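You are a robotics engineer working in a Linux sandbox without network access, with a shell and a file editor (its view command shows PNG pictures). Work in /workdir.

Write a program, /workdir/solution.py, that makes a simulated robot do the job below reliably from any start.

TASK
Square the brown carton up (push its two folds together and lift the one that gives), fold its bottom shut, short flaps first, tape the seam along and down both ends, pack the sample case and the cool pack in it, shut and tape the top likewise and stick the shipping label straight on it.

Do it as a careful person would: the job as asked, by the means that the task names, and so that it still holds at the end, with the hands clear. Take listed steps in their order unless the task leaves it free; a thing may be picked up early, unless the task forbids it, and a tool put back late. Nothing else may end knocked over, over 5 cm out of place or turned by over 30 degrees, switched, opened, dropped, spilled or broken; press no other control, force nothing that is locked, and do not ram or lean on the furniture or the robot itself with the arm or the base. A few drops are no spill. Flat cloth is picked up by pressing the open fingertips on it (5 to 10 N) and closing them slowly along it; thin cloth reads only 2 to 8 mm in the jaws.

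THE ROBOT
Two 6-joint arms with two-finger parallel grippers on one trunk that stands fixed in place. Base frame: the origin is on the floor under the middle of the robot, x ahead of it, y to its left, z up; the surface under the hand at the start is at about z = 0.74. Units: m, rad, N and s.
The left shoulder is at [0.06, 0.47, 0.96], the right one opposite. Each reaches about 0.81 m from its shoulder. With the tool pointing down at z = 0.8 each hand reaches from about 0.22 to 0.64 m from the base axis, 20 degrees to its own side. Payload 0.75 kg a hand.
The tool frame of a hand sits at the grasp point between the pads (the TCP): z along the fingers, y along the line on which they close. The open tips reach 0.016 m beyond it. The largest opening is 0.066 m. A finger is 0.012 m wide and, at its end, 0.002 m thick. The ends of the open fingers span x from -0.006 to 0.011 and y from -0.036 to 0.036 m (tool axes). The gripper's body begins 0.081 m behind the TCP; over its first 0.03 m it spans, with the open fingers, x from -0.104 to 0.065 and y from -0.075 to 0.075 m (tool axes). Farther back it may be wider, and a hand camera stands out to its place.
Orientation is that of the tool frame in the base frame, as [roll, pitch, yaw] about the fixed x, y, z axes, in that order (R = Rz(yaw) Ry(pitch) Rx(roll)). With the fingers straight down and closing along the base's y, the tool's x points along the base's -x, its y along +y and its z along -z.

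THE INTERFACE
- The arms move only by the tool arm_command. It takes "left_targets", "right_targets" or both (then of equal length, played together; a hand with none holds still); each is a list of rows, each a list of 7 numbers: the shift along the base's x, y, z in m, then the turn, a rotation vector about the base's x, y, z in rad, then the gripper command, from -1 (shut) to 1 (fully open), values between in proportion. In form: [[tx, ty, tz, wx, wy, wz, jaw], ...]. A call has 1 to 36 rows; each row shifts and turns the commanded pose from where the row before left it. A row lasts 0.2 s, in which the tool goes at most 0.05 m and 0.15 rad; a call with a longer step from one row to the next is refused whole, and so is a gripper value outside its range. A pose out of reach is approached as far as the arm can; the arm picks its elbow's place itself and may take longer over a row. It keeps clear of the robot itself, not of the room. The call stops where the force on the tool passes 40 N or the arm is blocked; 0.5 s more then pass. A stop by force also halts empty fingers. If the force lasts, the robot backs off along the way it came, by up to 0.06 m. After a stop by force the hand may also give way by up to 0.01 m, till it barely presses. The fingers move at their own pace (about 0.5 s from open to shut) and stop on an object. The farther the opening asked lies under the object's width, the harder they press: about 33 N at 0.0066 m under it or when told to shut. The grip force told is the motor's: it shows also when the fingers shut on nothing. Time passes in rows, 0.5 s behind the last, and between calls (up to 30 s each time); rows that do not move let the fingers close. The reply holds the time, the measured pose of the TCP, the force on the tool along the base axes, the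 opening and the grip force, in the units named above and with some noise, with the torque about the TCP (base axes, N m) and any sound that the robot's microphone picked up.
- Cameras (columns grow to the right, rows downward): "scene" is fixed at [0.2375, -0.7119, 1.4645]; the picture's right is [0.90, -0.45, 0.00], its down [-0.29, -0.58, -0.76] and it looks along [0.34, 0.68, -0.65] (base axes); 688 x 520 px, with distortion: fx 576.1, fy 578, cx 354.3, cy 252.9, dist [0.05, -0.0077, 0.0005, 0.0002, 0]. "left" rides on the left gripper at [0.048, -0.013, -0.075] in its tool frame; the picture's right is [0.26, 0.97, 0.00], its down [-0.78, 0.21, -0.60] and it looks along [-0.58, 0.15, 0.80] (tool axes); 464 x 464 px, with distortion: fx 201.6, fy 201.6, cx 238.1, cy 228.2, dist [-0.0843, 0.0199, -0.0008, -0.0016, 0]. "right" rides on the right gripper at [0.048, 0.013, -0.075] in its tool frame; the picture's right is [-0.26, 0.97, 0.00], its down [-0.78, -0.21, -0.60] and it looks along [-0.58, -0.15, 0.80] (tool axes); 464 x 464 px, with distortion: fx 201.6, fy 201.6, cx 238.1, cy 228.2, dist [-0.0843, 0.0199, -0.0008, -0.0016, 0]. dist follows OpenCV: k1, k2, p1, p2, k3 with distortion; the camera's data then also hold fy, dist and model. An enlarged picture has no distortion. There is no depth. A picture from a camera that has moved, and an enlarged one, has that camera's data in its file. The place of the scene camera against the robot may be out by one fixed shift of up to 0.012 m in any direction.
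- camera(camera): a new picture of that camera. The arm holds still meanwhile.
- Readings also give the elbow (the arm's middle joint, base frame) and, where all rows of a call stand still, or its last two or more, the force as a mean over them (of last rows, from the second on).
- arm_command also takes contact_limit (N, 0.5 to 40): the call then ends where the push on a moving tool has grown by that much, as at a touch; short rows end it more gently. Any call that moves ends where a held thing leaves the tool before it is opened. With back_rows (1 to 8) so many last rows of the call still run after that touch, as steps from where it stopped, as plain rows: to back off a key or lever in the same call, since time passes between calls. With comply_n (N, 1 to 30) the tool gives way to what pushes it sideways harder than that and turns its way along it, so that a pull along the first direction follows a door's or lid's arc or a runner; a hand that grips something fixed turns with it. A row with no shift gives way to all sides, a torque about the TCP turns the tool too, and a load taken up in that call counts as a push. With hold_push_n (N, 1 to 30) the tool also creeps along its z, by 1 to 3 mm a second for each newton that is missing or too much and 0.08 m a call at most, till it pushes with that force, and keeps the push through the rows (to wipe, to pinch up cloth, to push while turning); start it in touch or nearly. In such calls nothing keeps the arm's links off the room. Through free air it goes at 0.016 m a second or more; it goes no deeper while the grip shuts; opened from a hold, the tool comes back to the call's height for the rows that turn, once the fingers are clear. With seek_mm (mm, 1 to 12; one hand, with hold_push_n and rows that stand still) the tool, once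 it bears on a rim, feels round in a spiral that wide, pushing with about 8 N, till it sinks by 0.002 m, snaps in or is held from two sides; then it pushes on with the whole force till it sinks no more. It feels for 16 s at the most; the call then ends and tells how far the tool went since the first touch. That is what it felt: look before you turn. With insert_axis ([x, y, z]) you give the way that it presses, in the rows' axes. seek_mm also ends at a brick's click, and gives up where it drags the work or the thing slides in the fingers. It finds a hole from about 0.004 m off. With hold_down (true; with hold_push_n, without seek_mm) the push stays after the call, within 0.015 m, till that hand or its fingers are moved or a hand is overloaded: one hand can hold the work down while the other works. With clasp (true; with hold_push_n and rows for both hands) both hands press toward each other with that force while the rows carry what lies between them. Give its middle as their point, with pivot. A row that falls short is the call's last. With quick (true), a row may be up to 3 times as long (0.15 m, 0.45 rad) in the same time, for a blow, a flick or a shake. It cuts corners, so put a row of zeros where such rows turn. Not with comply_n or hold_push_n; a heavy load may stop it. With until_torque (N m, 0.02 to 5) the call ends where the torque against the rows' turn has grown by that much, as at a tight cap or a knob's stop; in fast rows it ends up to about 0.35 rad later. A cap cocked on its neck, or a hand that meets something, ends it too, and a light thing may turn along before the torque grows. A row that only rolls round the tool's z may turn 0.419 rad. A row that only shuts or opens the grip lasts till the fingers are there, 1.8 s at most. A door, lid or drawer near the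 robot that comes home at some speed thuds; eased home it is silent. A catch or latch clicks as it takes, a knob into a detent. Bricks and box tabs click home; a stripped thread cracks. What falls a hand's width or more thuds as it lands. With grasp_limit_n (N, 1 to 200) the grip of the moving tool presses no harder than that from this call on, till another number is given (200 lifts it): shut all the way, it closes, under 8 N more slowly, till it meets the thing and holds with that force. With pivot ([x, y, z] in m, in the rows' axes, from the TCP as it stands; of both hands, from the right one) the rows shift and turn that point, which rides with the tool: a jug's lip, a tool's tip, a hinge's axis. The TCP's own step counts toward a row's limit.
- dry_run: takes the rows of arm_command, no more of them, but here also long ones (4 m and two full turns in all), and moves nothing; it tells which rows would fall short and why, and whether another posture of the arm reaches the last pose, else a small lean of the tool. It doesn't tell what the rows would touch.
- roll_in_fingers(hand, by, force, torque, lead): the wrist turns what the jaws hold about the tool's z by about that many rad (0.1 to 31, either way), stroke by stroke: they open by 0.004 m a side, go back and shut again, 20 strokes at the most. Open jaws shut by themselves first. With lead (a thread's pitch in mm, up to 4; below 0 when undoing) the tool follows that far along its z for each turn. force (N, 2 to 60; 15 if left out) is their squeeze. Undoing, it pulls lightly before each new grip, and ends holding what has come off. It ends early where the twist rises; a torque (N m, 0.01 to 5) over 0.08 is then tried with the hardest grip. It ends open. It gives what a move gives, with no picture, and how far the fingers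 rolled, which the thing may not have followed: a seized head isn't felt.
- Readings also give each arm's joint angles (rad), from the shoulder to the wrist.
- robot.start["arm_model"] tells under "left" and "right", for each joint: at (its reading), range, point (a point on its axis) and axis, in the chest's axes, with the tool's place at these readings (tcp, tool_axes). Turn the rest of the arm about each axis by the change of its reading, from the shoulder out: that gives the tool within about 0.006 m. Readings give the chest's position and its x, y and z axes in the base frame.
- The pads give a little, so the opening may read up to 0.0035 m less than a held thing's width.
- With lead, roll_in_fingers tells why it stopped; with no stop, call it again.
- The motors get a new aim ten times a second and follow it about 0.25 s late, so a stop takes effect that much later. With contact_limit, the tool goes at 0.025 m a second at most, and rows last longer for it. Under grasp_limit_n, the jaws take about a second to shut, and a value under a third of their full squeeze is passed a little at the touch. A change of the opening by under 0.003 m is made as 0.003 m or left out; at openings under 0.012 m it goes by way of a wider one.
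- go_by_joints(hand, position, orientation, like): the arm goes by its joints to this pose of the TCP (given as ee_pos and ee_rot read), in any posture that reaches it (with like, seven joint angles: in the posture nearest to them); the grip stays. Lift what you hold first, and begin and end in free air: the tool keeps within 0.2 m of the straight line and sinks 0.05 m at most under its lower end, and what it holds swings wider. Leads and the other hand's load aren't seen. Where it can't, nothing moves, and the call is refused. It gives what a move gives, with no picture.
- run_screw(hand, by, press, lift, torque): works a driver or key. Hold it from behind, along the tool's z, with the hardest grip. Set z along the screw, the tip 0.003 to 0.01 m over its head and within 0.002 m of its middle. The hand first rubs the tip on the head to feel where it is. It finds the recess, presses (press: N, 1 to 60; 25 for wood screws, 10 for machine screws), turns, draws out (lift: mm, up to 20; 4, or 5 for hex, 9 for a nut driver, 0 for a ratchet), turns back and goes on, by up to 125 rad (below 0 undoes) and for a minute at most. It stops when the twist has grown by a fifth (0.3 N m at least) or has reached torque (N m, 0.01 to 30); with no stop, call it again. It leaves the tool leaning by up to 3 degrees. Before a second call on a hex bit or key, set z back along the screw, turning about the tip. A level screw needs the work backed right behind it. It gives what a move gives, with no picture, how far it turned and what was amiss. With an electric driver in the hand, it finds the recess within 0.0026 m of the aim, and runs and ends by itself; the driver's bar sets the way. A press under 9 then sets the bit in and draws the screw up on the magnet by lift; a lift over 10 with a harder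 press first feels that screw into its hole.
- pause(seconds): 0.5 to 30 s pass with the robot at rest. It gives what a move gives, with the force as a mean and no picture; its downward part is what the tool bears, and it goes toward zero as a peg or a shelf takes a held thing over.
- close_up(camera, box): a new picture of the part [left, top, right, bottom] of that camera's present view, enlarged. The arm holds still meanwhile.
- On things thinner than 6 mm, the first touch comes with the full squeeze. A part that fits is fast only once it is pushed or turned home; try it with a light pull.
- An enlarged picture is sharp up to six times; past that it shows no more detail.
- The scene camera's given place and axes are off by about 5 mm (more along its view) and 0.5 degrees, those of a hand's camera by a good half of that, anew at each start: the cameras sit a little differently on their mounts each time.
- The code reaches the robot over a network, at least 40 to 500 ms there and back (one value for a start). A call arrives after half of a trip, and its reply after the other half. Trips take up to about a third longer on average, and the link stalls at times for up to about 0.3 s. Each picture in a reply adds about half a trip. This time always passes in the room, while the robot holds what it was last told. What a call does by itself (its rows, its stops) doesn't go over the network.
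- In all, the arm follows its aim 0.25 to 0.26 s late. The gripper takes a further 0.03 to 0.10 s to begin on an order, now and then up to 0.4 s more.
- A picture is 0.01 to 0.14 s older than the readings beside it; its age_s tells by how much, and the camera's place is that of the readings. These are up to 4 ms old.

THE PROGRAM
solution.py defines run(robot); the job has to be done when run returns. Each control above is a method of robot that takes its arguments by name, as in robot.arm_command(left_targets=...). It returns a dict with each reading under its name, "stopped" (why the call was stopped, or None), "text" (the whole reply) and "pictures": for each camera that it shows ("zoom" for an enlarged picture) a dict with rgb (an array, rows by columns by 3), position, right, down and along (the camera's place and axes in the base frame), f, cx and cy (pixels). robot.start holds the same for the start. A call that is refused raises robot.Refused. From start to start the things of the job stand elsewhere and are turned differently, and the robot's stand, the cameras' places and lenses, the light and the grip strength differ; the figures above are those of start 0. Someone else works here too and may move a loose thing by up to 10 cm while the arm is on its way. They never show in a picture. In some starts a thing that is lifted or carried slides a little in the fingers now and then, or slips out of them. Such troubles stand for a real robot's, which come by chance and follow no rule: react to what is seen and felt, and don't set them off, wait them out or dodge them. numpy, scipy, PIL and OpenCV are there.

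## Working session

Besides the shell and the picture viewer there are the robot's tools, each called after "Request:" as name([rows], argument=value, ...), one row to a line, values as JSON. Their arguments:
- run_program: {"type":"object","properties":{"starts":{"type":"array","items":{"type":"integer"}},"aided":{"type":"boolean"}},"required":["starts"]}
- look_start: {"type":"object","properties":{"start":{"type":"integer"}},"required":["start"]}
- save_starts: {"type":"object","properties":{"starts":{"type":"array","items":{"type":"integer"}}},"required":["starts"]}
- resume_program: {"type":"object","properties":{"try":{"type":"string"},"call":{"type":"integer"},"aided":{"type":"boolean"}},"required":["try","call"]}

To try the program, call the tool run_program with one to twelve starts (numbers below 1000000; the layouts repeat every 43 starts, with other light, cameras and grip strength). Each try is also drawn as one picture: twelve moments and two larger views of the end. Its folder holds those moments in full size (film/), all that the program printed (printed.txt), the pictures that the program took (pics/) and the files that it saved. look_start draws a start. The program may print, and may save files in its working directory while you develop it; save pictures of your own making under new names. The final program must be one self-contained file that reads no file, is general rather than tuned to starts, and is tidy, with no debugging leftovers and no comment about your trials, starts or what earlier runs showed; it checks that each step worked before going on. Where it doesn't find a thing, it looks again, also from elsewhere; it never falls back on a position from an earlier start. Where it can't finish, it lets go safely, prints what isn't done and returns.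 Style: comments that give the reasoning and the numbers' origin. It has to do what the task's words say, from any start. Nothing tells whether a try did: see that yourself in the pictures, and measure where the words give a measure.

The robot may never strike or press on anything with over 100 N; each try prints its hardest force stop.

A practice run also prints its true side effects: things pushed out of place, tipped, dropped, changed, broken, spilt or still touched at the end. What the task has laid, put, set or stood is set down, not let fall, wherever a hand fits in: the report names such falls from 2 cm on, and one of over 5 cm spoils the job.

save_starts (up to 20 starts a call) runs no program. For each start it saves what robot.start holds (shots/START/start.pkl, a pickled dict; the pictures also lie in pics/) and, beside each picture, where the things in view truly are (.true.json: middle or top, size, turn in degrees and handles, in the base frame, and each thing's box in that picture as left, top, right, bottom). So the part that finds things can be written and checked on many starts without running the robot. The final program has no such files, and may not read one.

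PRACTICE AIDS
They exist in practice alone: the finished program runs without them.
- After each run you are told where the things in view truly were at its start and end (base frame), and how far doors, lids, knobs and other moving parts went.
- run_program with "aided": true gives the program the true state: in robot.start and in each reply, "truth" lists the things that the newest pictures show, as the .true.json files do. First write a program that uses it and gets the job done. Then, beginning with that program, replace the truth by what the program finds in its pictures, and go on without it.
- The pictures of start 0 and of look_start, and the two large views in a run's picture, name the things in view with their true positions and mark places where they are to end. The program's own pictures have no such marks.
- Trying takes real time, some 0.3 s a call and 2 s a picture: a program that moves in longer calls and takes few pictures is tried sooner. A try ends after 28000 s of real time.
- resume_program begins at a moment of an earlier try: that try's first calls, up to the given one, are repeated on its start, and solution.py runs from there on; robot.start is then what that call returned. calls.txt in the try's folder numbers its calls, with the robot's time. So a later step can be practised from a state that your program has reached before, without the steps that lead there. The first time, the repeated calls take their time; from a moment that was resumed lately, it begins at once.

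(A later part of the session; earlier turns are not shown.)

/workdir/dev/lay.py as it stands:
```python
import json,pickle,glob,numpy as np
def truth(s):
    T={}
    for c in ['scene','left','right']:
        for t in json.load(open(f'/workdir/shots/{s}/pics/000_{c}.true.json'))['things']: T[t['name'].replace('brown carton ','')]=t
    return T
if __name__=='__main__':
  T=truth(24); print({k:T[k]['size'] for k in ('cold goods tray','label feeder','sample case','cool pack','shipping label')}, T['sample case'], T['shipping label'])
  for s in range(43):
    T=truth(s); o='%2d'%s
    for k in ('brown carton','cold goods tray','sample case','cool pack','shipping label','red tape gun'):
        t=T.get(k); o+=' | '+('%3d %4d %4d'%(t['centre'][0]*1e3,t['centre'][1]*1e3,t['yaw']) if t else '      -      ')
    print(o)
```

```bash
cd /workdir; cat src/35_things.py; cat dev/debug.py dev/lib.py
```

```text
# ---------------------------------------------------------------- the things
# Sizes in m, measured in pictures of them.

BOARD = 0.0036
LENGTH, WIDTH, HEIGHT = 0.21, 0.145, 0.101      # the carton's inside
FLAP, SLIT = 0.073, 0.0035
NEAR, FAR, LEFT, RIGHT = range(4)               # its walls and flaps, with x along the seam and z out of the upper end
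OUTWARD = (-X, X, Y, -Y)
SQUARE = np.pi / 2
CUBE = V(*[(x, y, z) for x in (-1, 1) for y in (-1, 1) for z in (-1, 1)])


def block(middle, half, axes=np.eye(3)):
    return middle + (CUBE * half) @ axes


def drum(u, v, radius, low, high):
    a = np.arange(24) * np.pi / 12
    return np.vstack([np.column_stack([u + radius * np.cos(a), v + radius * np.sin(a), np.full(24, w)]) for w in (low, high)])


def fingers(tool, width):
    """The last 25 mm of both fingers."""
    sections = ((TIP, (-0.0012, 0.0088), 0.002), (TIP - 0.025, (-0.006, 0.0147), 0.0094))
    return [('black', tool @ V(*[(x, s * (width / 2 + y), z) for z, xs, thick in sections for x in xs for y in (0, thick)]))
            for s in (1, -1)]


class Thing:
    """A rigid thing that lies on the table. x holds its place and yaw, and for some things more."""
    level = TABLE           # the height of its frame
    yaws = rad(np.arange(-180, 180, 20))
    loose = V(0.02, 0.02, 0.15)         # how far x may have changed since it was last seen
    solids, boxes = [], []              # in its own axes: what it looks like, and what the hands must keep out of
    least_share = 0.6

    def __init__(self, name):
        self.name, self.x, self.seen = name, np.zeros(len(self.loose)), False

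    def frame(self, x):
        return placed(x[0], x[1], self.level, x[2])

    @property
    def pose(self):
        return self.frame(self.x)

    def put(self, pose):
        self.x = np.r_[pose.p[:2], pose.yaw, self.x[3:]]

    def shape(self, x):
        return self.shape_at(self.frame(x))

    def shape_at(self, pose):
        return [(colour, pose @ corners) for colour, corners in self.solids]

    def bounds(self):
        return [(self.pose @ Pose(V(*middle), np.eye(3)), V(*half)) for middle, half in self.boxes]


class Item(Thing):
    """A box with rounded edges; x also holds the height of what it lies on."""
    yaws = rad(np.arange(-90, 90, 20))
    loose = V(0.02, 0.02, 0.15, 0.002)

    def __init__(self, name, colour, size, radius):
        super().__init__(name)
        self.half = V(*size) / 2
        self.x[3] = TABLE + 0.004
        bulges = ((1, 0, 0), (0, 1, 0), (0, 0, 1), (1, 1, 0), (1, 0, 1), (0, 1, 1))
        self.solids = [(colour, np.vstack([CUBE * (self.half - 0.0006 - radius + radius * unit(d)) for d in bulges]))]
        self.boxes = [(ZERO, self.half)]

    def frame(self, x):
        return placed(x[0], x[1], x[3] + self.half[2], x[2])


class Gun(Thing):
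    """Axes: x from the handle to the roller, y to the blade's side, z along the roller."""
    level = TABLE + 0.029
    roller = V(0.1415, -0.0505, 0)
    solids = [('red', block(V(-0.0885, -0.017, 0), (0.0635, 0.0095, 0.015))),
              ('red', drum(0.037, 0.009, 0.036, 0.0235, 0.0245)), ('roll', drum(0.037, 0.009, 0.053, -0.024, 0.0245))]
    boxes = [((-0.089, -0.017, -0.006), (0.065, 0.012, 0.023)), ((0.027, 0.009, 0), (0.063, 0.054, 0.029)),
             ((0.115, -0.04, 0), (0.04, 0.024, 0.029))]


class Label(Thing):
    """On its feeder. x runs from the end that overhangs to the blue heading."""
    level = TABLE + 0.0746
    solids = [('blue', block(V(0.0485, 0, 0), (0.0095, 0.0385, 1e-4))), ('white', block(V(-0.009, 0, 0), (0.048, 0.0385, 1e-4)))]
    boxes = [((0.026, 0, -0.0375), (0.06, 0.06, 0.0375)), (ZERO, (0.057, 0.038, 0.001))]
    least_share = 0.5


class Carton(Thing):
    """x also holds the angle between a long and a short wall, and how far the upper and the lower flaps are folded in.
    It lies as a 'tube' on a long wall, stands on the 'legs' of its open flaps, lies on an 'end' or stands 'upright'."""
    yaws = rad(np.arange(-135, -44, 15))
    loose = np.r_[0.02, 0.02, 0.15, rad(0.3), np.full(8, rad(0.2))]
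    least_share = 0.7

    def __init__(self, name):
        super().__init__(name)
        self.stance, self.x[3] = 'tube', rad(2)

    def expect(self, stance=None, corner=None, upper=None, lower=None):
        """Angles are given in degrees, as what is expected and by how much that may be off."""
        self.stance, self.x, self.loose = stance or self.stance, self.x.copy(), self.loose.copy()
        for part, angles in ((slice(3, 4), corner), (slice(4, 8), upper), (slice(8, 12), lower)):
            if angles is not None:
                self.x[part], self.loose[part] = rad(angles[0]), rad(angles[1])
        if self.stance != 'tube':
            self.yaws = rad(np.arange(-180, 180, 20))

    def frame(self, x):
        spot = placed(x[0], x[1], TABLE, x[2])
        if self.stance == 'tube':       # here x and y are the middle of the lower wall, and the bottom end faces the robot
            return spot @ Pose(V(WIDTH / 2 * np.cos(x[3]), 0, BOARD + WIDTH / 2 * np.sin(x[3])), rx(SQUARE))
        if self.stance == 'end':
            return spot @ Pose((LENGTH / 2 + BOARD) * Z, ry(SQUARE))
        return spot.but(shift=(HEIGHT / 2 + (FLAP if self.stance == 'legs' else BOARD / 2)) * Z)

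    @property
    def spot(self):
        return placed(self.x[0], self.x[1], TABLE, self.x[2])

    @property
    def rim(self):
        """The middle between the hinges of the upper long flaps."""
        return self.pose.but(shift=HEIGHT / 2 * Z)

    @property
    def upper(self):
        return deg(self.x[4:8])

    def panels(self, x):
        across = V(np.cos(x[3]), np.sin(x[3]), 0)
        walls = [(s * LENGTH / 2 * X, across, WIDTH, s * np.cross(across, Z), HEIGHT / 2 - BOARD) for s in (-1, 1)]
        walls += [(s * WIDTH / 2 * across, X, LENGTH, s * Y, HEIGHT / 2) for s in (1, -1)]
        for (middle, along, length, out, half), *angles in zip(walls, x[4:8], x[8:12]):
            middle = middle + out * BOARD / 2
            yield middle, V(length / 2, BOARD / 2, half), V(along, out, Z)
            for end, a in zip((Z, -Z), angles):
                way, face = end * np.cos(a) - out * np.sin(a), out * np.cos(a) + end * np.sin(a)
                yield middle + end * half + way * FLAP / 2, V(length / 2 - SLIT, BOARD / 2, FLAP / 2), V(along, face, way)

    def shape(self, x):
        K = self.frame(x)
        return [('card', K @ block(*panel)) for panel in self.panels(x)]

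    def bounds(self):
        corners = np.vstack([block(*panel) for panel in self.panels(self.x)])
        low, high = corners.min(0), corners.max(0)
        return [(self.pose @ Pose((low + high) / 2, np.eye(3)), (high - low) / 2)]


import sys, pickle, copy, time
np.set_printoptions(precision=4, suppress=True, linewidth=200)
class DRig(Rig):
    def __init__(s,robot):
        s.n=0; s.T={}; s.hist=[]; s.states={}; s.mem={}; s.scene=None
        super().__init__(robot); s.note(robot.start)
    def note(s,r):
        if r.get('truth'):
            s.fresh={t['name'].replace('brown carton ',''):t for t in r['truth']}; s.T.update(s.fresh)
    def snap(s): s.states[s.n]=pickle.dumps(dict(arm={h:{k:(('P',v.p,v.R,v.jaw,v.push) if isinstance(v,Pose) else v) for k,v in a.__dict__.items()} for h,a in s.arm.items()},n=s.n,mem=s.mem,scene=s.scene,T=s.T,reply={k:v for k,v in s.reply.items() if k!='pictures'}))
    def restore(s,run,n):
        s.states={k:v for k,v in pickle.load(open(f'/workdir/runs/{run}/states.pkl','rb')).items() if k<=n}
        d=pickle.loads(s.states[n]); s.n=d['n']; s.mem=d['mem']; s.scene=d['scene']; s.T={**d['T'],**s.T}; s.reply=d['reply']
        for h,a in d['arm'].items(): s.arm[h].__dict__.update({k:(Pose(*v[1:]) if isinstance(v,tuple) and isinstance(v[0],str) else v) for k,v in a.items()})
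    def call(s,name,**k):
        s.snap(); r=super().call(name,**k); s.n+=1; s.note(r)
        s.hist.append((name,k,{a:b for a,b in r.items() if a!='pictures'}))
        why=(r.get('stopped') or '')+' '.join(l for l in r['text'].split('\n') if 'out of reach' in l)
        if why and 'as was asked' not in why: print('  STOP',s.n,why[:200])
        return r
    def move(s,ways,**k):
        r=super().move(ways,**k)
        if s.verbose: s.show('  mv '+' '.join(str(np.round(s.goal(h).push).astype(int)) for h in ways),list(ways)); s.carton()
        return r
    verbose=False
    def pic(s,cam='scene'): return s.call('camera',camera=cam)['pictures'][cam]
    def zoom(s,cam,box): return s.call('close_up',camera=cam,box=[int(b) for b in box])['pictures']['zoom']
    def zoom_at(s,p,half=0.2):
        if s.scene is None: s.scene={k:v for k,v in (s.robot.start['pictures'].get('scene') or s.pic()).items() if k!='rgb'}
        c=s.scene; d=np.asarray(p)-c['position']; z=d@c['along']
        u=c['cx']+c['f']*(d@c['right'])/z; v=c['cy']+c['f']*(d@c['down'])/z; w=half*c['f']/z
        return s.zoom('scene',[max(0,u-w*1.33),max(0,v-w),min(688,u+w*1.33),min(520,v+w)])
    def show(s,tag='',hands=HANDS):
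        o='[%d t%.0f] %s'%(s.n,s.reply['t'],tag)
        for h in hands:
            r=s.read(h); g=s.goal(h)
            o+=' |%s p%s e%s F%s w%.0f'%(h[0],np.round(r.p*1e3).astype(int),np.round((r.p-g.p)*1e3).astype(int),np.round(s.force(h)).astype(int),1e3*s.width(h))
        extra=[l[:150] for l in s.reply['text'].split('\n') if not l.startswith(('left','right','chest','t:','stop'))]
        print(re.sub(r' +',' ',o).replace('[ ','['),*extra)
    def carton(s):
        o='    '; c=s.fresh.get('brown carton')
        if c: o+='C%s y%d t%s '%(c['centre'],c['yaw'],c['tilt'])
        for k,t in sorted(s.fresh.items()):
            if 'now' in t and abs(t['now'])>=1 and k not in ('right wall','left wall'): o+=''.join(w[0] for w in k.split()[:2])+':%d '%(t['now'] if k!='back wall' else 180-t['now'])
        print(o)
def run(robot):
    sys.stdout=open('log.txt','w',buffering=1)
    b=DRig(robot)
    try: main(b)
    except SystemExit: print('GUARD')
    finally:
        b.snap(); pickle.dump(b.hist,open('hist.pkl','wb')); pickle.dump(b.states,open('states.pkl','wb'))
import pickle,sys,glob,json,time
from PIL import Image
for f in sorted(glob.glob('/workdir/src/[1-8]*.py')): exec(open(f).read())
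np.set_printoptions(precision=4, suppress=True, linewidth=200)
sys.path.insert(0,'/workdir/dev')
from lay import truth
def states(run):
    S=pickle.load(open(f'/workdir/runs/{run}/states.pkl','rb')); return {k:pickle.loads(v) for k,v in S.items()}
def P_(v): return Pose(*v[1:])
def raw(rep,h): return Pose(rep[h+'_ee_pos'], Rotation.from_euler('xyz', rep[h+'_ee_rot']).as_matrix())
def load(f):
    c=json.load(open(f[:-4]+'.json')); c={k:(np.array(v) if isinstance(v,list) else v) for k,v in c.items()}
    c['rgb']=np.array(Image.open(f).convert('RGB')); return c
def shot(s): return pickle.load(open(f'/workdir/shots/{s}/start.pkl','rb'))
ST=shot(0)
TOLD={h:raw(ST,h).inv()@given_pose(ST['pictures'][h]) for h in HANDS}
def optics_of(st):
    arms={h:Arm(h) for h in HANDS}
    for h,a in arms.items(): a.q=np.delete(st[h+'_joint angles'],2); a.goal=raw(st,h).but(jaw=1)
    O=Optics(arms,{h:raw(st,h).inv()@given_pose(st['pictures'][h]) for h in HANDS})
    for n,p in st['pictures'].items(): View(O,n,p)
    return O
def run_views(run,O=None):
    """all pictures of a run: (call number, View, reply before)"""
    S=states(run); H=pickle.load(open(f'/workdir/runs/{run}/hist.pkl','rb')); n0=max(S)-len(H)
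    if O is None: O=optics_of({**S[0]['reply'],'pictures':{n:load(f'/workdir/runs/{run}/pics/000_{n}.png') for n in ('scene','left','right')}})
    F=[f for f in sorted(glob.glob(f'/workdir/runs/{run}/pics/*.png')) if '/000_' not in f]; out=[]
    for i,(name,k,r) in enumerate(H):
        if name in('camera','close_up'):
            f=F.pop(0); st=S[n0+i]
            for h in HANDS: O.eye[h].arm.q=np.delete(st['reply'][h+'_joint angles'],2)
            w=View(O,k['camera'],load(f)); w.n=n0+i+1; w.T=S[n0+i+1]['T']; w.file=f; w.reply=st['reply']; out.append(w)
    return O,out
def overlay(view,solids,k=1,crop=False,reach=3):
    im=cv2.resize((view.rgb*175).clip(0,255).astype(np.uint8),None,fx=k,fy=k)
    col,w,uv,out=view.outline(solids)
    for c in set(col):
        m=col==c; off,j=view.edges(c,uv[m],out[m],reach)
        for p,o,jj in zip(uv[m],off,j):
            cv2.circle(im,tuple((((p+.5)*k-.5)*8).astype(int).tolist()),9,(0,255,0) if abs(o)<2.5 else (255,0,255) if jj else (80,80,255),-1,cv2.LINE_AA,3)
    if crop and len(uv):
        c=(uv.min(0)+uv.max(0))/2*k; h=(uv.max(0)-uv.min(0)).max()*k*.6+8; im=cv2.getRectSubPix(im,(int(2*h),int(2*h)),tuple(map(float,c)))
    return im
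def sheet(ims,cols=4,w=400,labels=None):
    T=[]
    for i,im in enumerate(ims):
        f=w/max(im.shape[:2]); t=np.zeros((w,w,3),np.uint8); r=cv2.resize(im,None,fx=f,fy=f,interpolation=cv2.INTER_AREA)[:w,:w]; t[:r.shape[0],:r.shape[1]]=r
        if labels: cv2.putText(t,str(labels[i]),(3,14),0,.5,(255,255,0),1,cv2.LINE_AA)
        T.append(t)
    while len(T)%cols: T.append(T[0]*0)
    Image.fromarray(np.vstack([np.hstack(T[i:i+cols]) for i in range(0,len(T),cols)])).save('/workdir/pics/s.png')
PAL=dict(dim=(70,70,70),black=(0,0,0),card=(190,140,70),roll=(255,255,0),orange=(255,100,0),red=(200,0,0),blue=(0,100,255),white=(255,255,255))
def classes(view):
    im=np.full(view.rgb.shape,160,np.uint8)
    for k,c in PAL.items(): im[view.masks[k]>0]=c
    return im
def calibrated(s,pin=True):
    O,W=run_views(f'069_start{s}'); t=W[-1].T['brown carton']; g=V(*t['centre'][:2],rad(t['yaw']),rad(2))
    for h in HANDS:
        o=np.median([Fit(lambda v:fingers(w.carrier@Pose(v,np.eye(3)),.066),ZERO,[.003]*3,[w],(12,8,5,3,3),True).x for w in W if w.eye.name==h],0); O.eye[h].mount=O.eye[h].told.but(shift=-o)
    O.learn(Fit(tube,g,[1e-3,1e-3,.005,1e-4],W[:1]+W[3:],(30,30,20,12,8,5,3,3)))
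    for w in W: w.place()
    return O,W
def crop(w,p,half,im=None):
    uv,d=w.project(np.asarray(p)[None]); h=half*w.f[0]/d[0]
    return cv2.resize(cv2.getRectSubPix((w.rgb*175).clip(0,255).astype(np.uint8) if im is None else im,(int(2*h),int(2*h)),tuple(map(float,uv[0]))),(400,400),interpolation=cv2.INTER_CUBIC)
```

```bash
cd /workdir; for f in s0 s1 s2; do echo "#### $f"; cat dev/$f.py; done
```

```text
#### s0
L_,W_,H_,FL=0.21,0.145,0.101,0.074
def tip_pose(p,R,jaw=None,push=ZERO): return Pose(p-TIP*R[:,2],R,jaw,push)
def go(b,targets):
    t={}
    for h,p in targets.items():
        a=b.arm[h]; t[h]=(p,a.solve(p))
    b.swing(t); b.trim(*targets); 
def square(b,C):
    def L(x,z,t,F=(0,0)):
        t=rad(t); return C@tip_pose(V(x,0,z),frame(V(np.sin(t),0,-np.cos(t)),y=Y),-1,V(F[0],0,F[1]))
    def R(x,z,F=(0,0),t=22):
        t=rad(t); return C@tip_pose(V(x,0,z)-.033*V(np.cos(t),0,-np.sin(t)),frame(V(-np.sin(t),0,-np.cos(t)),x=-Y),1,V(F[0],0,F[1]))
    def loc(h,w): return C.R.T@(b.read(h).p-w.p)
    go(b,dict(left=L(-.125,.2,20),right=R(.27,.2)))
    b.settle(dict(left=L(-.118,.02,20),right=R(.265,.02))); b.show('over')
    b.move(dict(left=L(-.118,-.02,20)),contact_limit=4); zl=loc('left',L(0,0,20))[2]
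    b.move(dict(right=R(.265,-.02)),contact_limit=4); zr=loc('right',R(0,0))[2]; b.show('down'); print(zl,zr)
    b.move(dict(right=R(.265,zr+.02),left=L(-.118,zl+.01,20)),step=.005); b.trim('left','right')
    b.settle(dict(right=R(.26,zr+.009),left=L(-.118,zl,20)),step=.005); b.show('up')
    b.move(dict(right=R(.228,zr+.009)),step=.005); b.show('in'); b.carton()
    xc=loc('right',R(0,0))[0]; xl=loc('left',L(0,0,20))[0]; print(xl,xc,loc('right',R(0,zr)))
    def at(th,f,dx=0,down=0,dr=0):
        th=rad(th); d=unit([L_+W_*np.cos(th),W_*np.sin(th)])
        return R(xc-W_+(W_+dr)*np.cos(th)+dx,zr+.004+(W_+dr)*np.sin(th),-f*d-down*V(np.cos(th),np.sin(th)))
    b.move(dict(left=L(xl,zl,20,(6,0)),right=at(2,8))); b.show('squeeze')
    b.move(dict(left=L(xl,zl,20,(13,0)),right=at(10,15)),step=.005); b.show('10'); b.carton()
    b.move(dict(left=[L(xl,zl,20,(11,0)),L(xl,zl,20,(4,0))],right=[at(20,13),at(40,5,0,2)]),step=.01); b.show('40'); b.carton()
    b.move(dict(left=[L(xl+.02*k,zl+.005+.001*k,20+4*k,(2,0)) for k in range(1,6)],right=[at(40+8*k,2,.02*k,4) for k in range(1,6)]),step=.01); b.show('80'); b.carton()
    b.move(dict(left=L(xl+.11,.014,50,(3,0)),right=at(92,2,.11,7)),step=.005); b.show('92'); b.carton()
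    b.move(dict(left=[L(xl+.07,.016,50),L(-.12,.12,45),L(-.2,.25,20)],right=[at(98,1,.11,8),at(103,1,.11,8)]),step=.015); b.show('left off'); b.carton()
    b.move(dict(right=[at(t,1,.11,5) for t in (110,118,126,134)]),step=.01); b.show('134'); b.carton()
    b.pause(8); b.carton()
    b.move(dict(right=[at(t,0,.11,0,d) for t,d in ((126,.002),(116,.003),(106,.004),(96,.006),(86,.012),(76,.03))]+[R(.33,.25)]),step=.01); b.show('back'); b.carton()
def path_between(A,B,lo,hi,clear=.015,n=8):
    """box poses from A to B, the corners (lo..hi in box axes) just clear of the table"""
    corners=V(*[(x,y,z) for x in (lo[0],hi[0]) for y in (lo[1],hi[1]) for z in (lo[2],hi[2])])
    out=[A]
    for k in range(n+1):
        P=A.toward(B,k/n); out.append(P.but(shift=Z*(TABLE+clear-(P@corners)[:,2].min())))
    return out+[B]
def clasp_plan(b,path,n_left,half,jaw=0.0,verbose=True,off=ZERO,phs=(-30,-20,-10,0,10,20,30)):
    """n_left: outward wall normal (box axes) for left hand"""
    mid=path[len(path)//2]; res={}
    for h,s in (('left',1),('right',-1)):
        n=s*n_left; arm=b.arm[h]; best=[]
        down=mid.R.T@(-Z); down=unit(down-n*(down@n))
        for inc in (25,30,35,40):
            for ph in phs:
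                d=rot(n*rad(ph))@down; z=-n*np.cos(rad(inc))+d*np.sin(rad(inc))
                for blk in (1,-1):
                    if blk==1 and inc>40: continue
                    R=frame(z,x=blk*d); g=tip_pose(off+n*(half+.006*np.sin(rad(inc))),R,jaw_for(jaw))
                    poses=[path[0]@g.but(shift=n*.04)]+[P@g for P in path]+[path[-1]@g.but(shift=n*.04)]
                    low=min((p@BODY)[:,2].min() for p in poses)-TABLE
                    for flip in (0,1):
                        q0=arm.solve(poses[0])
                        if flip: q0=wrap(q0*V(1,1,1,1,-1,1)+V(0,0,0,np.pi,0,np.pi))
                        qs,m=arm.follow(poses,q0)
                        best.append((min(m,.3)+min(0,low-.075)*10-.002*abs(inc-35)-.001*abs(ph)-.1*flip,m,low,inc,ph,blk,flip,g,qs))
        best.sort(key=lambda t:-t[0]); res[h]=best[0]
        if verbose:
            for t in best[:2]: print(h,np.round(t[:7],3),np.round(t[8][0],2),np.round(t[8][-1],2))
    return res
def clasp(b,path,n_left,half,force=6,off=ZERO,**kw):
    pl=clasp_plan(b,path,n_left,half,off=off,**kw); N=dict(left=n_left,right=-n_left); G={h:pl[h][7] for h in HANDS}
    pre={h:path[0]@G[h].but(shift=N[h]*.04) for h in HANDS}
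    up={h:pre[h].but(shift=.12*Z) for h in HANDS}
    b.swing({h:(up[h],b.arm[h].solve(up[h],pl[h][8][0])) for h in HANDS}); b.trim(*HANDS)
    b.settle({h:[pre[h],path[0]@G[h].but(shift=N[h]*.015)] for h in HANDS}); b.show('pre')
    b.move({h:path[0]@G[h].but(push=-N[h]*force) for h in HANDS},step=.005); b.show('clasped'); b.carton()
    b.move({h:[P@G[h].but(push=-N[h]*force) for P in path[1:len(path)//2+1]] for h in HANDS},step=.012,turn=.07); b.show('mid'); b.carton(); b.zoom_at(path[0].p,.25)
    b.move({h:[P@G[h].but(push=-N[h]*force) for P in path[len(path)//2+1:]] for h in HANDS},step=.012,turn=.07); b.show('end'); b.carton(); b.zoom_at(path[-1].p,.25)
    b.move({h:[path[-1]@G[h],path[-1]@G[h].but(shift=N[h]*.04)] for h in HANDS},step=.01); b.show('open'); b.carton()
def upright(b,top=None):
    l,r=[V(*b.T[k+' wall']['centre']) for k in HANDS]; d=r-l; c=(l+r)/2
    return placed(c[0],c[1],c[2]+.0505,np.arctan2(d[1],d[0]))
def go2(b,ways):
    t={}
    for h,w in ways.items():
        a=b.arm[h]; c=[]
        for flip in (0,1):
            q0=a.solve(w[0])
            if flip: q0=wrap(q0*V(1,1,1,1,-1,1)+V(0,0,0,np.pi,0,np.pi))
            qs,m=a.follow(w,q0); c.append((min(m,.25)-.05*(q0[4]*a.q[4]<0),m,qs))
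        _,m,qs=max(c,key=lambda t:t[0]); print(h,'margin %.2f'%m,np.round(qs[0],2),np.round(qs[-1],2)); t[h]=(w[0],qs[0])
    b.swing(t); b.trim(*ways)
#### s1
ROLLER=V(.1415,-.0505,0)
GRASP=Pose(V(-.042,-.017,-.008),frame(-Z,x=-X))
def gun_at(K,x,z,lam,push=(0,0),y=0,grasp=None):
    """tool pose with the roller centre at (x,y,z) of K; travel toward -x"""
    lam=rad(lam); S=-X
    u=-(np.sin(lam)*S+np.cos(lam)*Z); v=-np.cos(lam)*S+np.sin(lam)*Z
    R=np.column_stack([u,v,np.cross(u,v)]); G=Pose(V(x,y,z)-R@ROLLER,R)
    P=K@G@(grasp or GRASP); P.jaw=-1; P.push=K.R@V(push[0],0,push[1]); return P
def straddle(K,x,z,f=0,t=40,az=0):
    t=rad(t); R=rz(rad(az))@frame(V(np.sin(t),0,-np.cos(t)),x=Z)
    return K@tip_pose(V(x,0,z+.006*np.sin(t)),R,1,-f*Z)
def take_gun(b):
    g=b.T['red tape gun']; G=placed(*g['centre'],rad(g['yaw'])); b.mem['gun']=(G.p,G.R)
    P=(G@GRASP).but(jaw=jaw_for(.05))
    go2(b,dict(right=[P.but(shift=.15*Z),P])); b.settle(dict(right=[P.but(shift=.05*Z),P])); b.show('at gun')
    b.move(dict(right=[P.but(jaw=-1)]*3),grasp_limit_n=200); b.show('grip')
    b.arm['right'].load=(3,GRASP.inv()@V(.03,0,0)); b.arm['right'].point=GRASP.inv()@ROLLER
    b.move(dict(right=[P.but(shift=.03*Z,jaw=-1),P.but(shift=.3*Z,jaw=-1)]),step=.02); b.show('lifted')
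def gun_true(b):
    g=b.fresh.get('red tape gun'); print('    gun',g and {k:g[k] for k in ('centre','yaw','tilt','handles') if k in g},[k for k in b.fresh if 'tape' in k and 'gun' not in k])
def gshow(b,tag):
    b.show(tag,['right']); g=b.fresh.get('red tape gun'); s='     Tq%s dR%s'%(b.reply['right_wrist_torque'],np.round(deg(rotvec(b.read('right').R@b.goal('right').R.T)),1))
    if g:
        d=V(*g['handles'][0])-V(*g['centre']); u=-b.read('right').R[:,0]; w=-b.read('right').R[:,2]
        # handle = centre -.094u -.017v
        a=np.arctan2(d[2],d[0])-np.arctan2(.094,-.017); v=V(np.cos(a),0,np.sin(a)); u=V(np.sin(a),0,-np.cos(a))
        s+=' roller%s lam%.0f'%(np.round(1e3*(upright(b).inv()@roller_true(b))),deg(a))
    print(s,[k for k in b.fresh if 'tape' in k and 'gun' not in k],end=''); b.carton()
    if b.width('right')>.0245 or b.halted: b.zoom_at(upright(b).p,.2); raise SystemExit
def hand_zoom(b,h,p,half=60):
    c=b.pic(h); d=p-c['position']; z=d@c['along']; u=c['cx']+c['f']*(d@c['right'])/z; v=c['cy']+c['f']*(d@c['down'])/z
    return b.zoom(h,np.clip([u-half,v-half,u+half,v+half],0,464))

def yaw_to(b,K,K2):
    g=Pose(V(0,-.0745,.04),frame(-Z,y=Y),jaw_for(.03))
    way=[K@g.but(shift=.07*Z),K@g]+[(K.toward(K2,f)@g).but(shift=.02*Z) for f in (0,.25,.5,.75,1)]
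    go2(b,dict(right=way)); b.settle(dict(right=way[:2]))
    b.move(dict(right=[way[1].but(jaw=-1)]*3),grasp_limit_n=15)
    b.move(dict(right=way[2].but(jaw=-1)),step=.01)
    b.move(dict(right=[w.but(jaw=-1) for w in way[3:]]),step=.015,turn=.1)
    b.move(dict(right=(K2@g).but(jaw=-1)),step=.01)
    b.move(dict(right=[K2@g,K2@g,K2@g.but(shift=.09*Z)])); b.show('off'); b.carton()
def long_flaps(b,K):
    N=dict(left=Y,right=-Y)
    def F(h,phi,t,f=0,gap=0,r=.05):
        n=N[h]; phi,t=rad(phi),rad(t); along=-n*np.sin(phi)+Z*np.cos(phi); out=n*np.cos(phi)+Z*np.sin(phi)
        R=frame(-n*np.sin(t)-Z*np.cos(t),x=Z)
        p=n*.0745+r*along+out*(.002+gap+.006*abs(R[:,0]@out))
        return K@tip_pose(p,R,-1,-out*f)
    seq=[(10,50,1),(20,48,2),(30,46,3),(50,43,3),(70,40,4),(90,38,8)]
    go2(b,{h:[F(h,0,50,0,.04).but(shift=.08*Z),F(h,0,50,0,.015)]+[F(h,*s) for s in seq] for h in HANDS})
    b.settle({h:F(h,0,50,0,.015) for h in HANDS})
    b.move({h:[F(h,*s) for s in seq] for h in HANDS},step=.008); b.show('folded'); b.carton()
    b.pause(10); b.carton()
    b.move({h:[F(h,70,40),F(h,50,43),F(h,30,46,0,.04)] for h in HANDS},step=.01); b.show('off'); b.carton()
def side_hold(K,x,z,f=0,t=45):
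    t=rad(t); return K@tip_pose(V(x,.052,z+.006*np.sin(t)),rz(rad(-60))@frame(V(np.sin(t),0,-np.cos(t)),x=Z),-1,-f*Z)

def roller_true(b):
    g=b.fresh['red tape gun']; c=V(*g['centre']); d=V(*g['handles'][0])-c
    w=-b.read('right').R[:,2]; d=unit(d); w=unit(w-d*(w@d)); e=np.cross(w,d)   # d=-(.984u+.178v)
    u=-.984*d+.178*e; v=-.178*d-.984*e
    return c+.1415*u-.0505*v
def side_hold(K,x,z,f=0,t=48,y=.03,az=-75):
    t=rad(t); return K@tip_pose(V(x,y,z+.006*np.sin(t)),rz(rad(az))@frame(V(np.sin(t),0,-np.cos(t)),x=-Z),-1,-f*Z)
#### s2
# ---- generic helpers (prototype of the final steps)
def lean(t,az,up=1):
    """tool axes tilted t from straight down, pointing toward azimuth az; up=1 camera on the upper side"""
    t=rad(t); return rz(rad(az))@frame(V(np.sin(t),0,-np.cos(t)),x=up*V(np.cos(t),0,np.sin(t)))
def dense(w,n=4): return [a.toward(c,k/n) for a,c in zip(w,w[1:]) for k in range(n)]+[w[-1]]
def enter(b,ways):
    t={}
    for h,w in ways.items():
        a=b.arm[h]; c=[]; w=dense(w)
        for flip in (0,1):
            q0=a.solve(w[0])
            if flip: q0=wrap(q0*V(1,1,1,1,-1,1)+V(0,0,0,np.pi,0,np.pi))
            qs,m=a.follow(w,q0); c.append((min(m,.25)-.05*(q0[4]*a.q[4]<0),m,qs))
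        _,m,qs=max(c,key=lambda t:t[0]); print('  ',h,'margin %.2f stretch %.3f'%(m,max(a.stretch(p) for p in w)),np.round(qs[0],1),np.round(qs[-1],1)); t[h]=(w[0],qs[0])
        if m<0: raise SystemExit
    b.swing(t); b.trim(*ways)
NOSE=V(*[(.1415+.012*np.cos(a),-.0505+.012*np.sin(a),w) for a in np.arange(0,6.28,.3) for w in (-.029,.026)])
def roll_up(G,grasp):
    """tool poses that stand the gun from flat (G) on its edge, nose on the table"""
    out=[]; nose=V(.1415,-.0505,-.029)
    for s in np.linspace(0,1,7):
        R=G.R@ry(rad(30*s))@rx(rad(90*s)); P=Pose(G@nose-R@nose,R)
        out.append((P.but(shift=Z*(TABLE-(P@NOSE)[:,2].min()))@grasp).but(jaw=-1))
    return out
def gun_in_hand(b):
    g=b.fresh['red tape gun']; c=V(*g['centre']); d=unit(V(*g['handles'][0])-c); T=b.read('right')
    w=-T.R[:,2]; w=unit(w-d*(w@d)); e=np.cross(w,d); u=-.984*d+.178*e; v=-.178*d-.984*e
    b.grasp=Pose(c,np.column_stack([unit(u),unit(v),w])).inv()@T; b.mem['grasp']=(b.grasp.p,b.grasp.R)
    print('   grasp',np.round(1e3*b.grasp.p),np.round(deg(rotvec(GRASP.R@b.grasp.R.T)),1))
    b.arm['right'].load=(3,b.grasp.inv()@V(.03,0,0)); b.arm['right'].point=b.grasp.inv()@ROLLER
def take_gun(b,limit=200):
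    g=b.T['red tape gun']; G=placed(*g['centre'],rad(g['yaw'])); b.mem['gun']=(G.p,G.R)
    P=(G@GRASP).but(jaw=jaw_for(.05)); up=roll_up(G,GRASP); top=up[-1].but(shift=.2*Z)
    enter(b,dict(right=[P.but(shift=.2*Z)]+up+[top])); b.settle(dict(right=[P.but(shift=.05*Z),P]))
    b.move(dict(right=[P.but(jaw=-1)]*4),grasp_limit_n=limit); b.show('grip',['right'])
    b.arm['right'].load=(2,ZERO); b.move(dict(right=up),step=.02,turn=.08)
    b.arm['right'].load=(3,GRASP.inv()@V(.03,0,0)); b.move(dict(right=top)); gun_in_hand(b)
def return_gun(b):
    G=Pose(*b.mem['gun']); way=roll_up(G,b.grasp)[::-1]
    enter(b,dict(right=[way[0].but(shift=.2*Z)]+way)); b.settle(dict(right=way[0].but(shift=.02*Z))); b.move(dict(right=way[0]),step=.005)
    b.arm['right'].load=(2,ZERO); b.move(dict(right=way[1:]),step=.02,turn=.08)
    b.arm['right'].load=(0,ZERO); b.arm['right'].point=TIP*Z; P=way[-1].but(jaw=jaw_for(.055))
    b.move(dict(right=[P,P,P,P.but(shift=.04*Z),P.but(shift=.25*Z)])); print('   gun',b.fresh.get('red tape gun',{}).get('centre'),G.p)
def stroke(b,K,held=False):
    def G(x,z,l,p=(0,0),tw=0):
        K2=placed(*(K@V(x,0,z)),np.clip(K.yaw,rad(-5),0)); a=rotvec(b.grasp.R@GRASP.R.T)[2]; R=rz(a)@GRASP.R; P=gun_at(K2,0,0,l,p,grasp=Pose(ROLLER-R@(b.grasp.inv()@ROLLER),R)); P.R=rot(K2.R@Y*rad(tw))@P.R; return P
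    def sh(tag):
        h=[l for l in b.reply['text'].split('\n') if 'heard' in l]
        print('[%d] %s Tq%.2f w%.1f'%(b.n,tag,V(*b.reply['right_wrist_torque'])@K.R@Y,1e3*b.width('right')),np.round(1e3*(K.inv()@roller_true(b))),h,end=''); b.carton()
        if b.halted: raise SystemExit
    S=lambda z,f=0,fx=0: straddle(K,-.078,z,f,az=-28,t=48 if K.p[2]>.88 else 42).but(push=K.R@V(fx,0,-f))
    if not held:
      enter(b,dict(left=[S(.12),S(0)]))
      b.settle(dict(left=S(.055)))
      b.move(dict(left=[S(z,f) for z,f in ((.025,3),(.012,6),(.003,8),(.002,14))]),step=.005); b.show('press',['left']); b.carton()
    enter(b,dict(right=[G(.15,.08,-10),G(.14,-.046,-10),G(.121,-.046,-10,tw=20),G(.121,0,-10,tw=20),G(.1,.014,-3),G(-.035,.014,0),G(-.1,.014,47),G(-.125,-.046,47,tw=-20),G(-.121,-.046,28)]))
    b.settle(dict(right=[G(.145,-.056,-10),G(.133,-.046,-10)]),step=.015); gun_in_hand(b)
    tw=np.interp(b.reply['right_gripper_force'],[20,26,33],[17,10,5])
    b.move(dict(right=[G(.121,-.046,-10),G(.121,-.046,-10,(-4,0),tw)],left=[S(.002,14),S(.002,14,3)]),step=.005,turn=.05); sh('far')
    b.move(dict(right=G(.121,.001,-10,(-4,0),tw+2)),step=.005); sh('up')
    b.move(dict(right=[G(.121,.003,-10),G(.121,.02,-5)],left=S(.002,14)),step=.005,turn=.06); sh('clear'); gun_in_hand(b)
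    b.settle(dict(right=G(.1,.02,-3))); b.move(dict(right=[G(.1,.014,-3),G(.098,.014,-3,(-1,-7))]),step=.004); sh('down')
    b.move(dict(right=[G(.07,.014,5,(0,-7)),G(-.035,.014,5,(0,-7))]),step=.008); sh('top')
    b.move(dict(left=[S(.002),S(.04),S(.08).but(shift=K.R@V(0,.14,0),jaw=-1)]))
    b.move(dict(right=[G(-.07,.014,25,(0,-7)),G(-.095,.014,40,(0,-6),-tw/2)]),step=.008,turn=.06); sh('edge')
    enter(b,dict(left=[side_hold(K,.02,.08,y=.12),side_hold(K,.02,.03),side_hold(K,.02,0)]))
    b.settle(dict(left=side_hold(K,.02,.02)))
    b.move(dict(left=[side_hold(K,.02,.002),side_hold(K,.02,.002,16)]),step=.005)
    b.move(dict(right=G(-.104,.014,40,(0,-6),-tw/2)),step=.004); sh('edge2')
    b.move(dict(right=[G(-.106,.018,43),G(-.13,.016,47)]),step=.005,turn=.06); sh('out'); gun_in_hand(b)
    b.move(dict(right=[G(-.128,-.005,47),G(-.121,-.007,47),G(-.121,-.008,47,(4,0),-tw)]),step=.005,turn=.05); sh('near')
    b.move(dict(right=G(-.121,-.048,47,(4,0),-tw)),step=.005); sh('down')
    for l in (36,30,25,20):
        b.move(dict(right=G(-.121,-.048,l,(3,0),-tw+2)),turn=.05); sh('cut%d'%l)
        if b.heard('snap'): break
    b.move(dict(right=[G(-.15,-.04,30),G(-.15,.1,25)]),step=.015); sh('off'); gun_in_hand(b)
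    b.move(dict(right=G(-.1,.1,25).but(shift=-.2*Y),left=[side_hold(K,.02,.03),side_hold(K,.02,.12,y=.2)])); b.zoom_at(K.p,.16)
```

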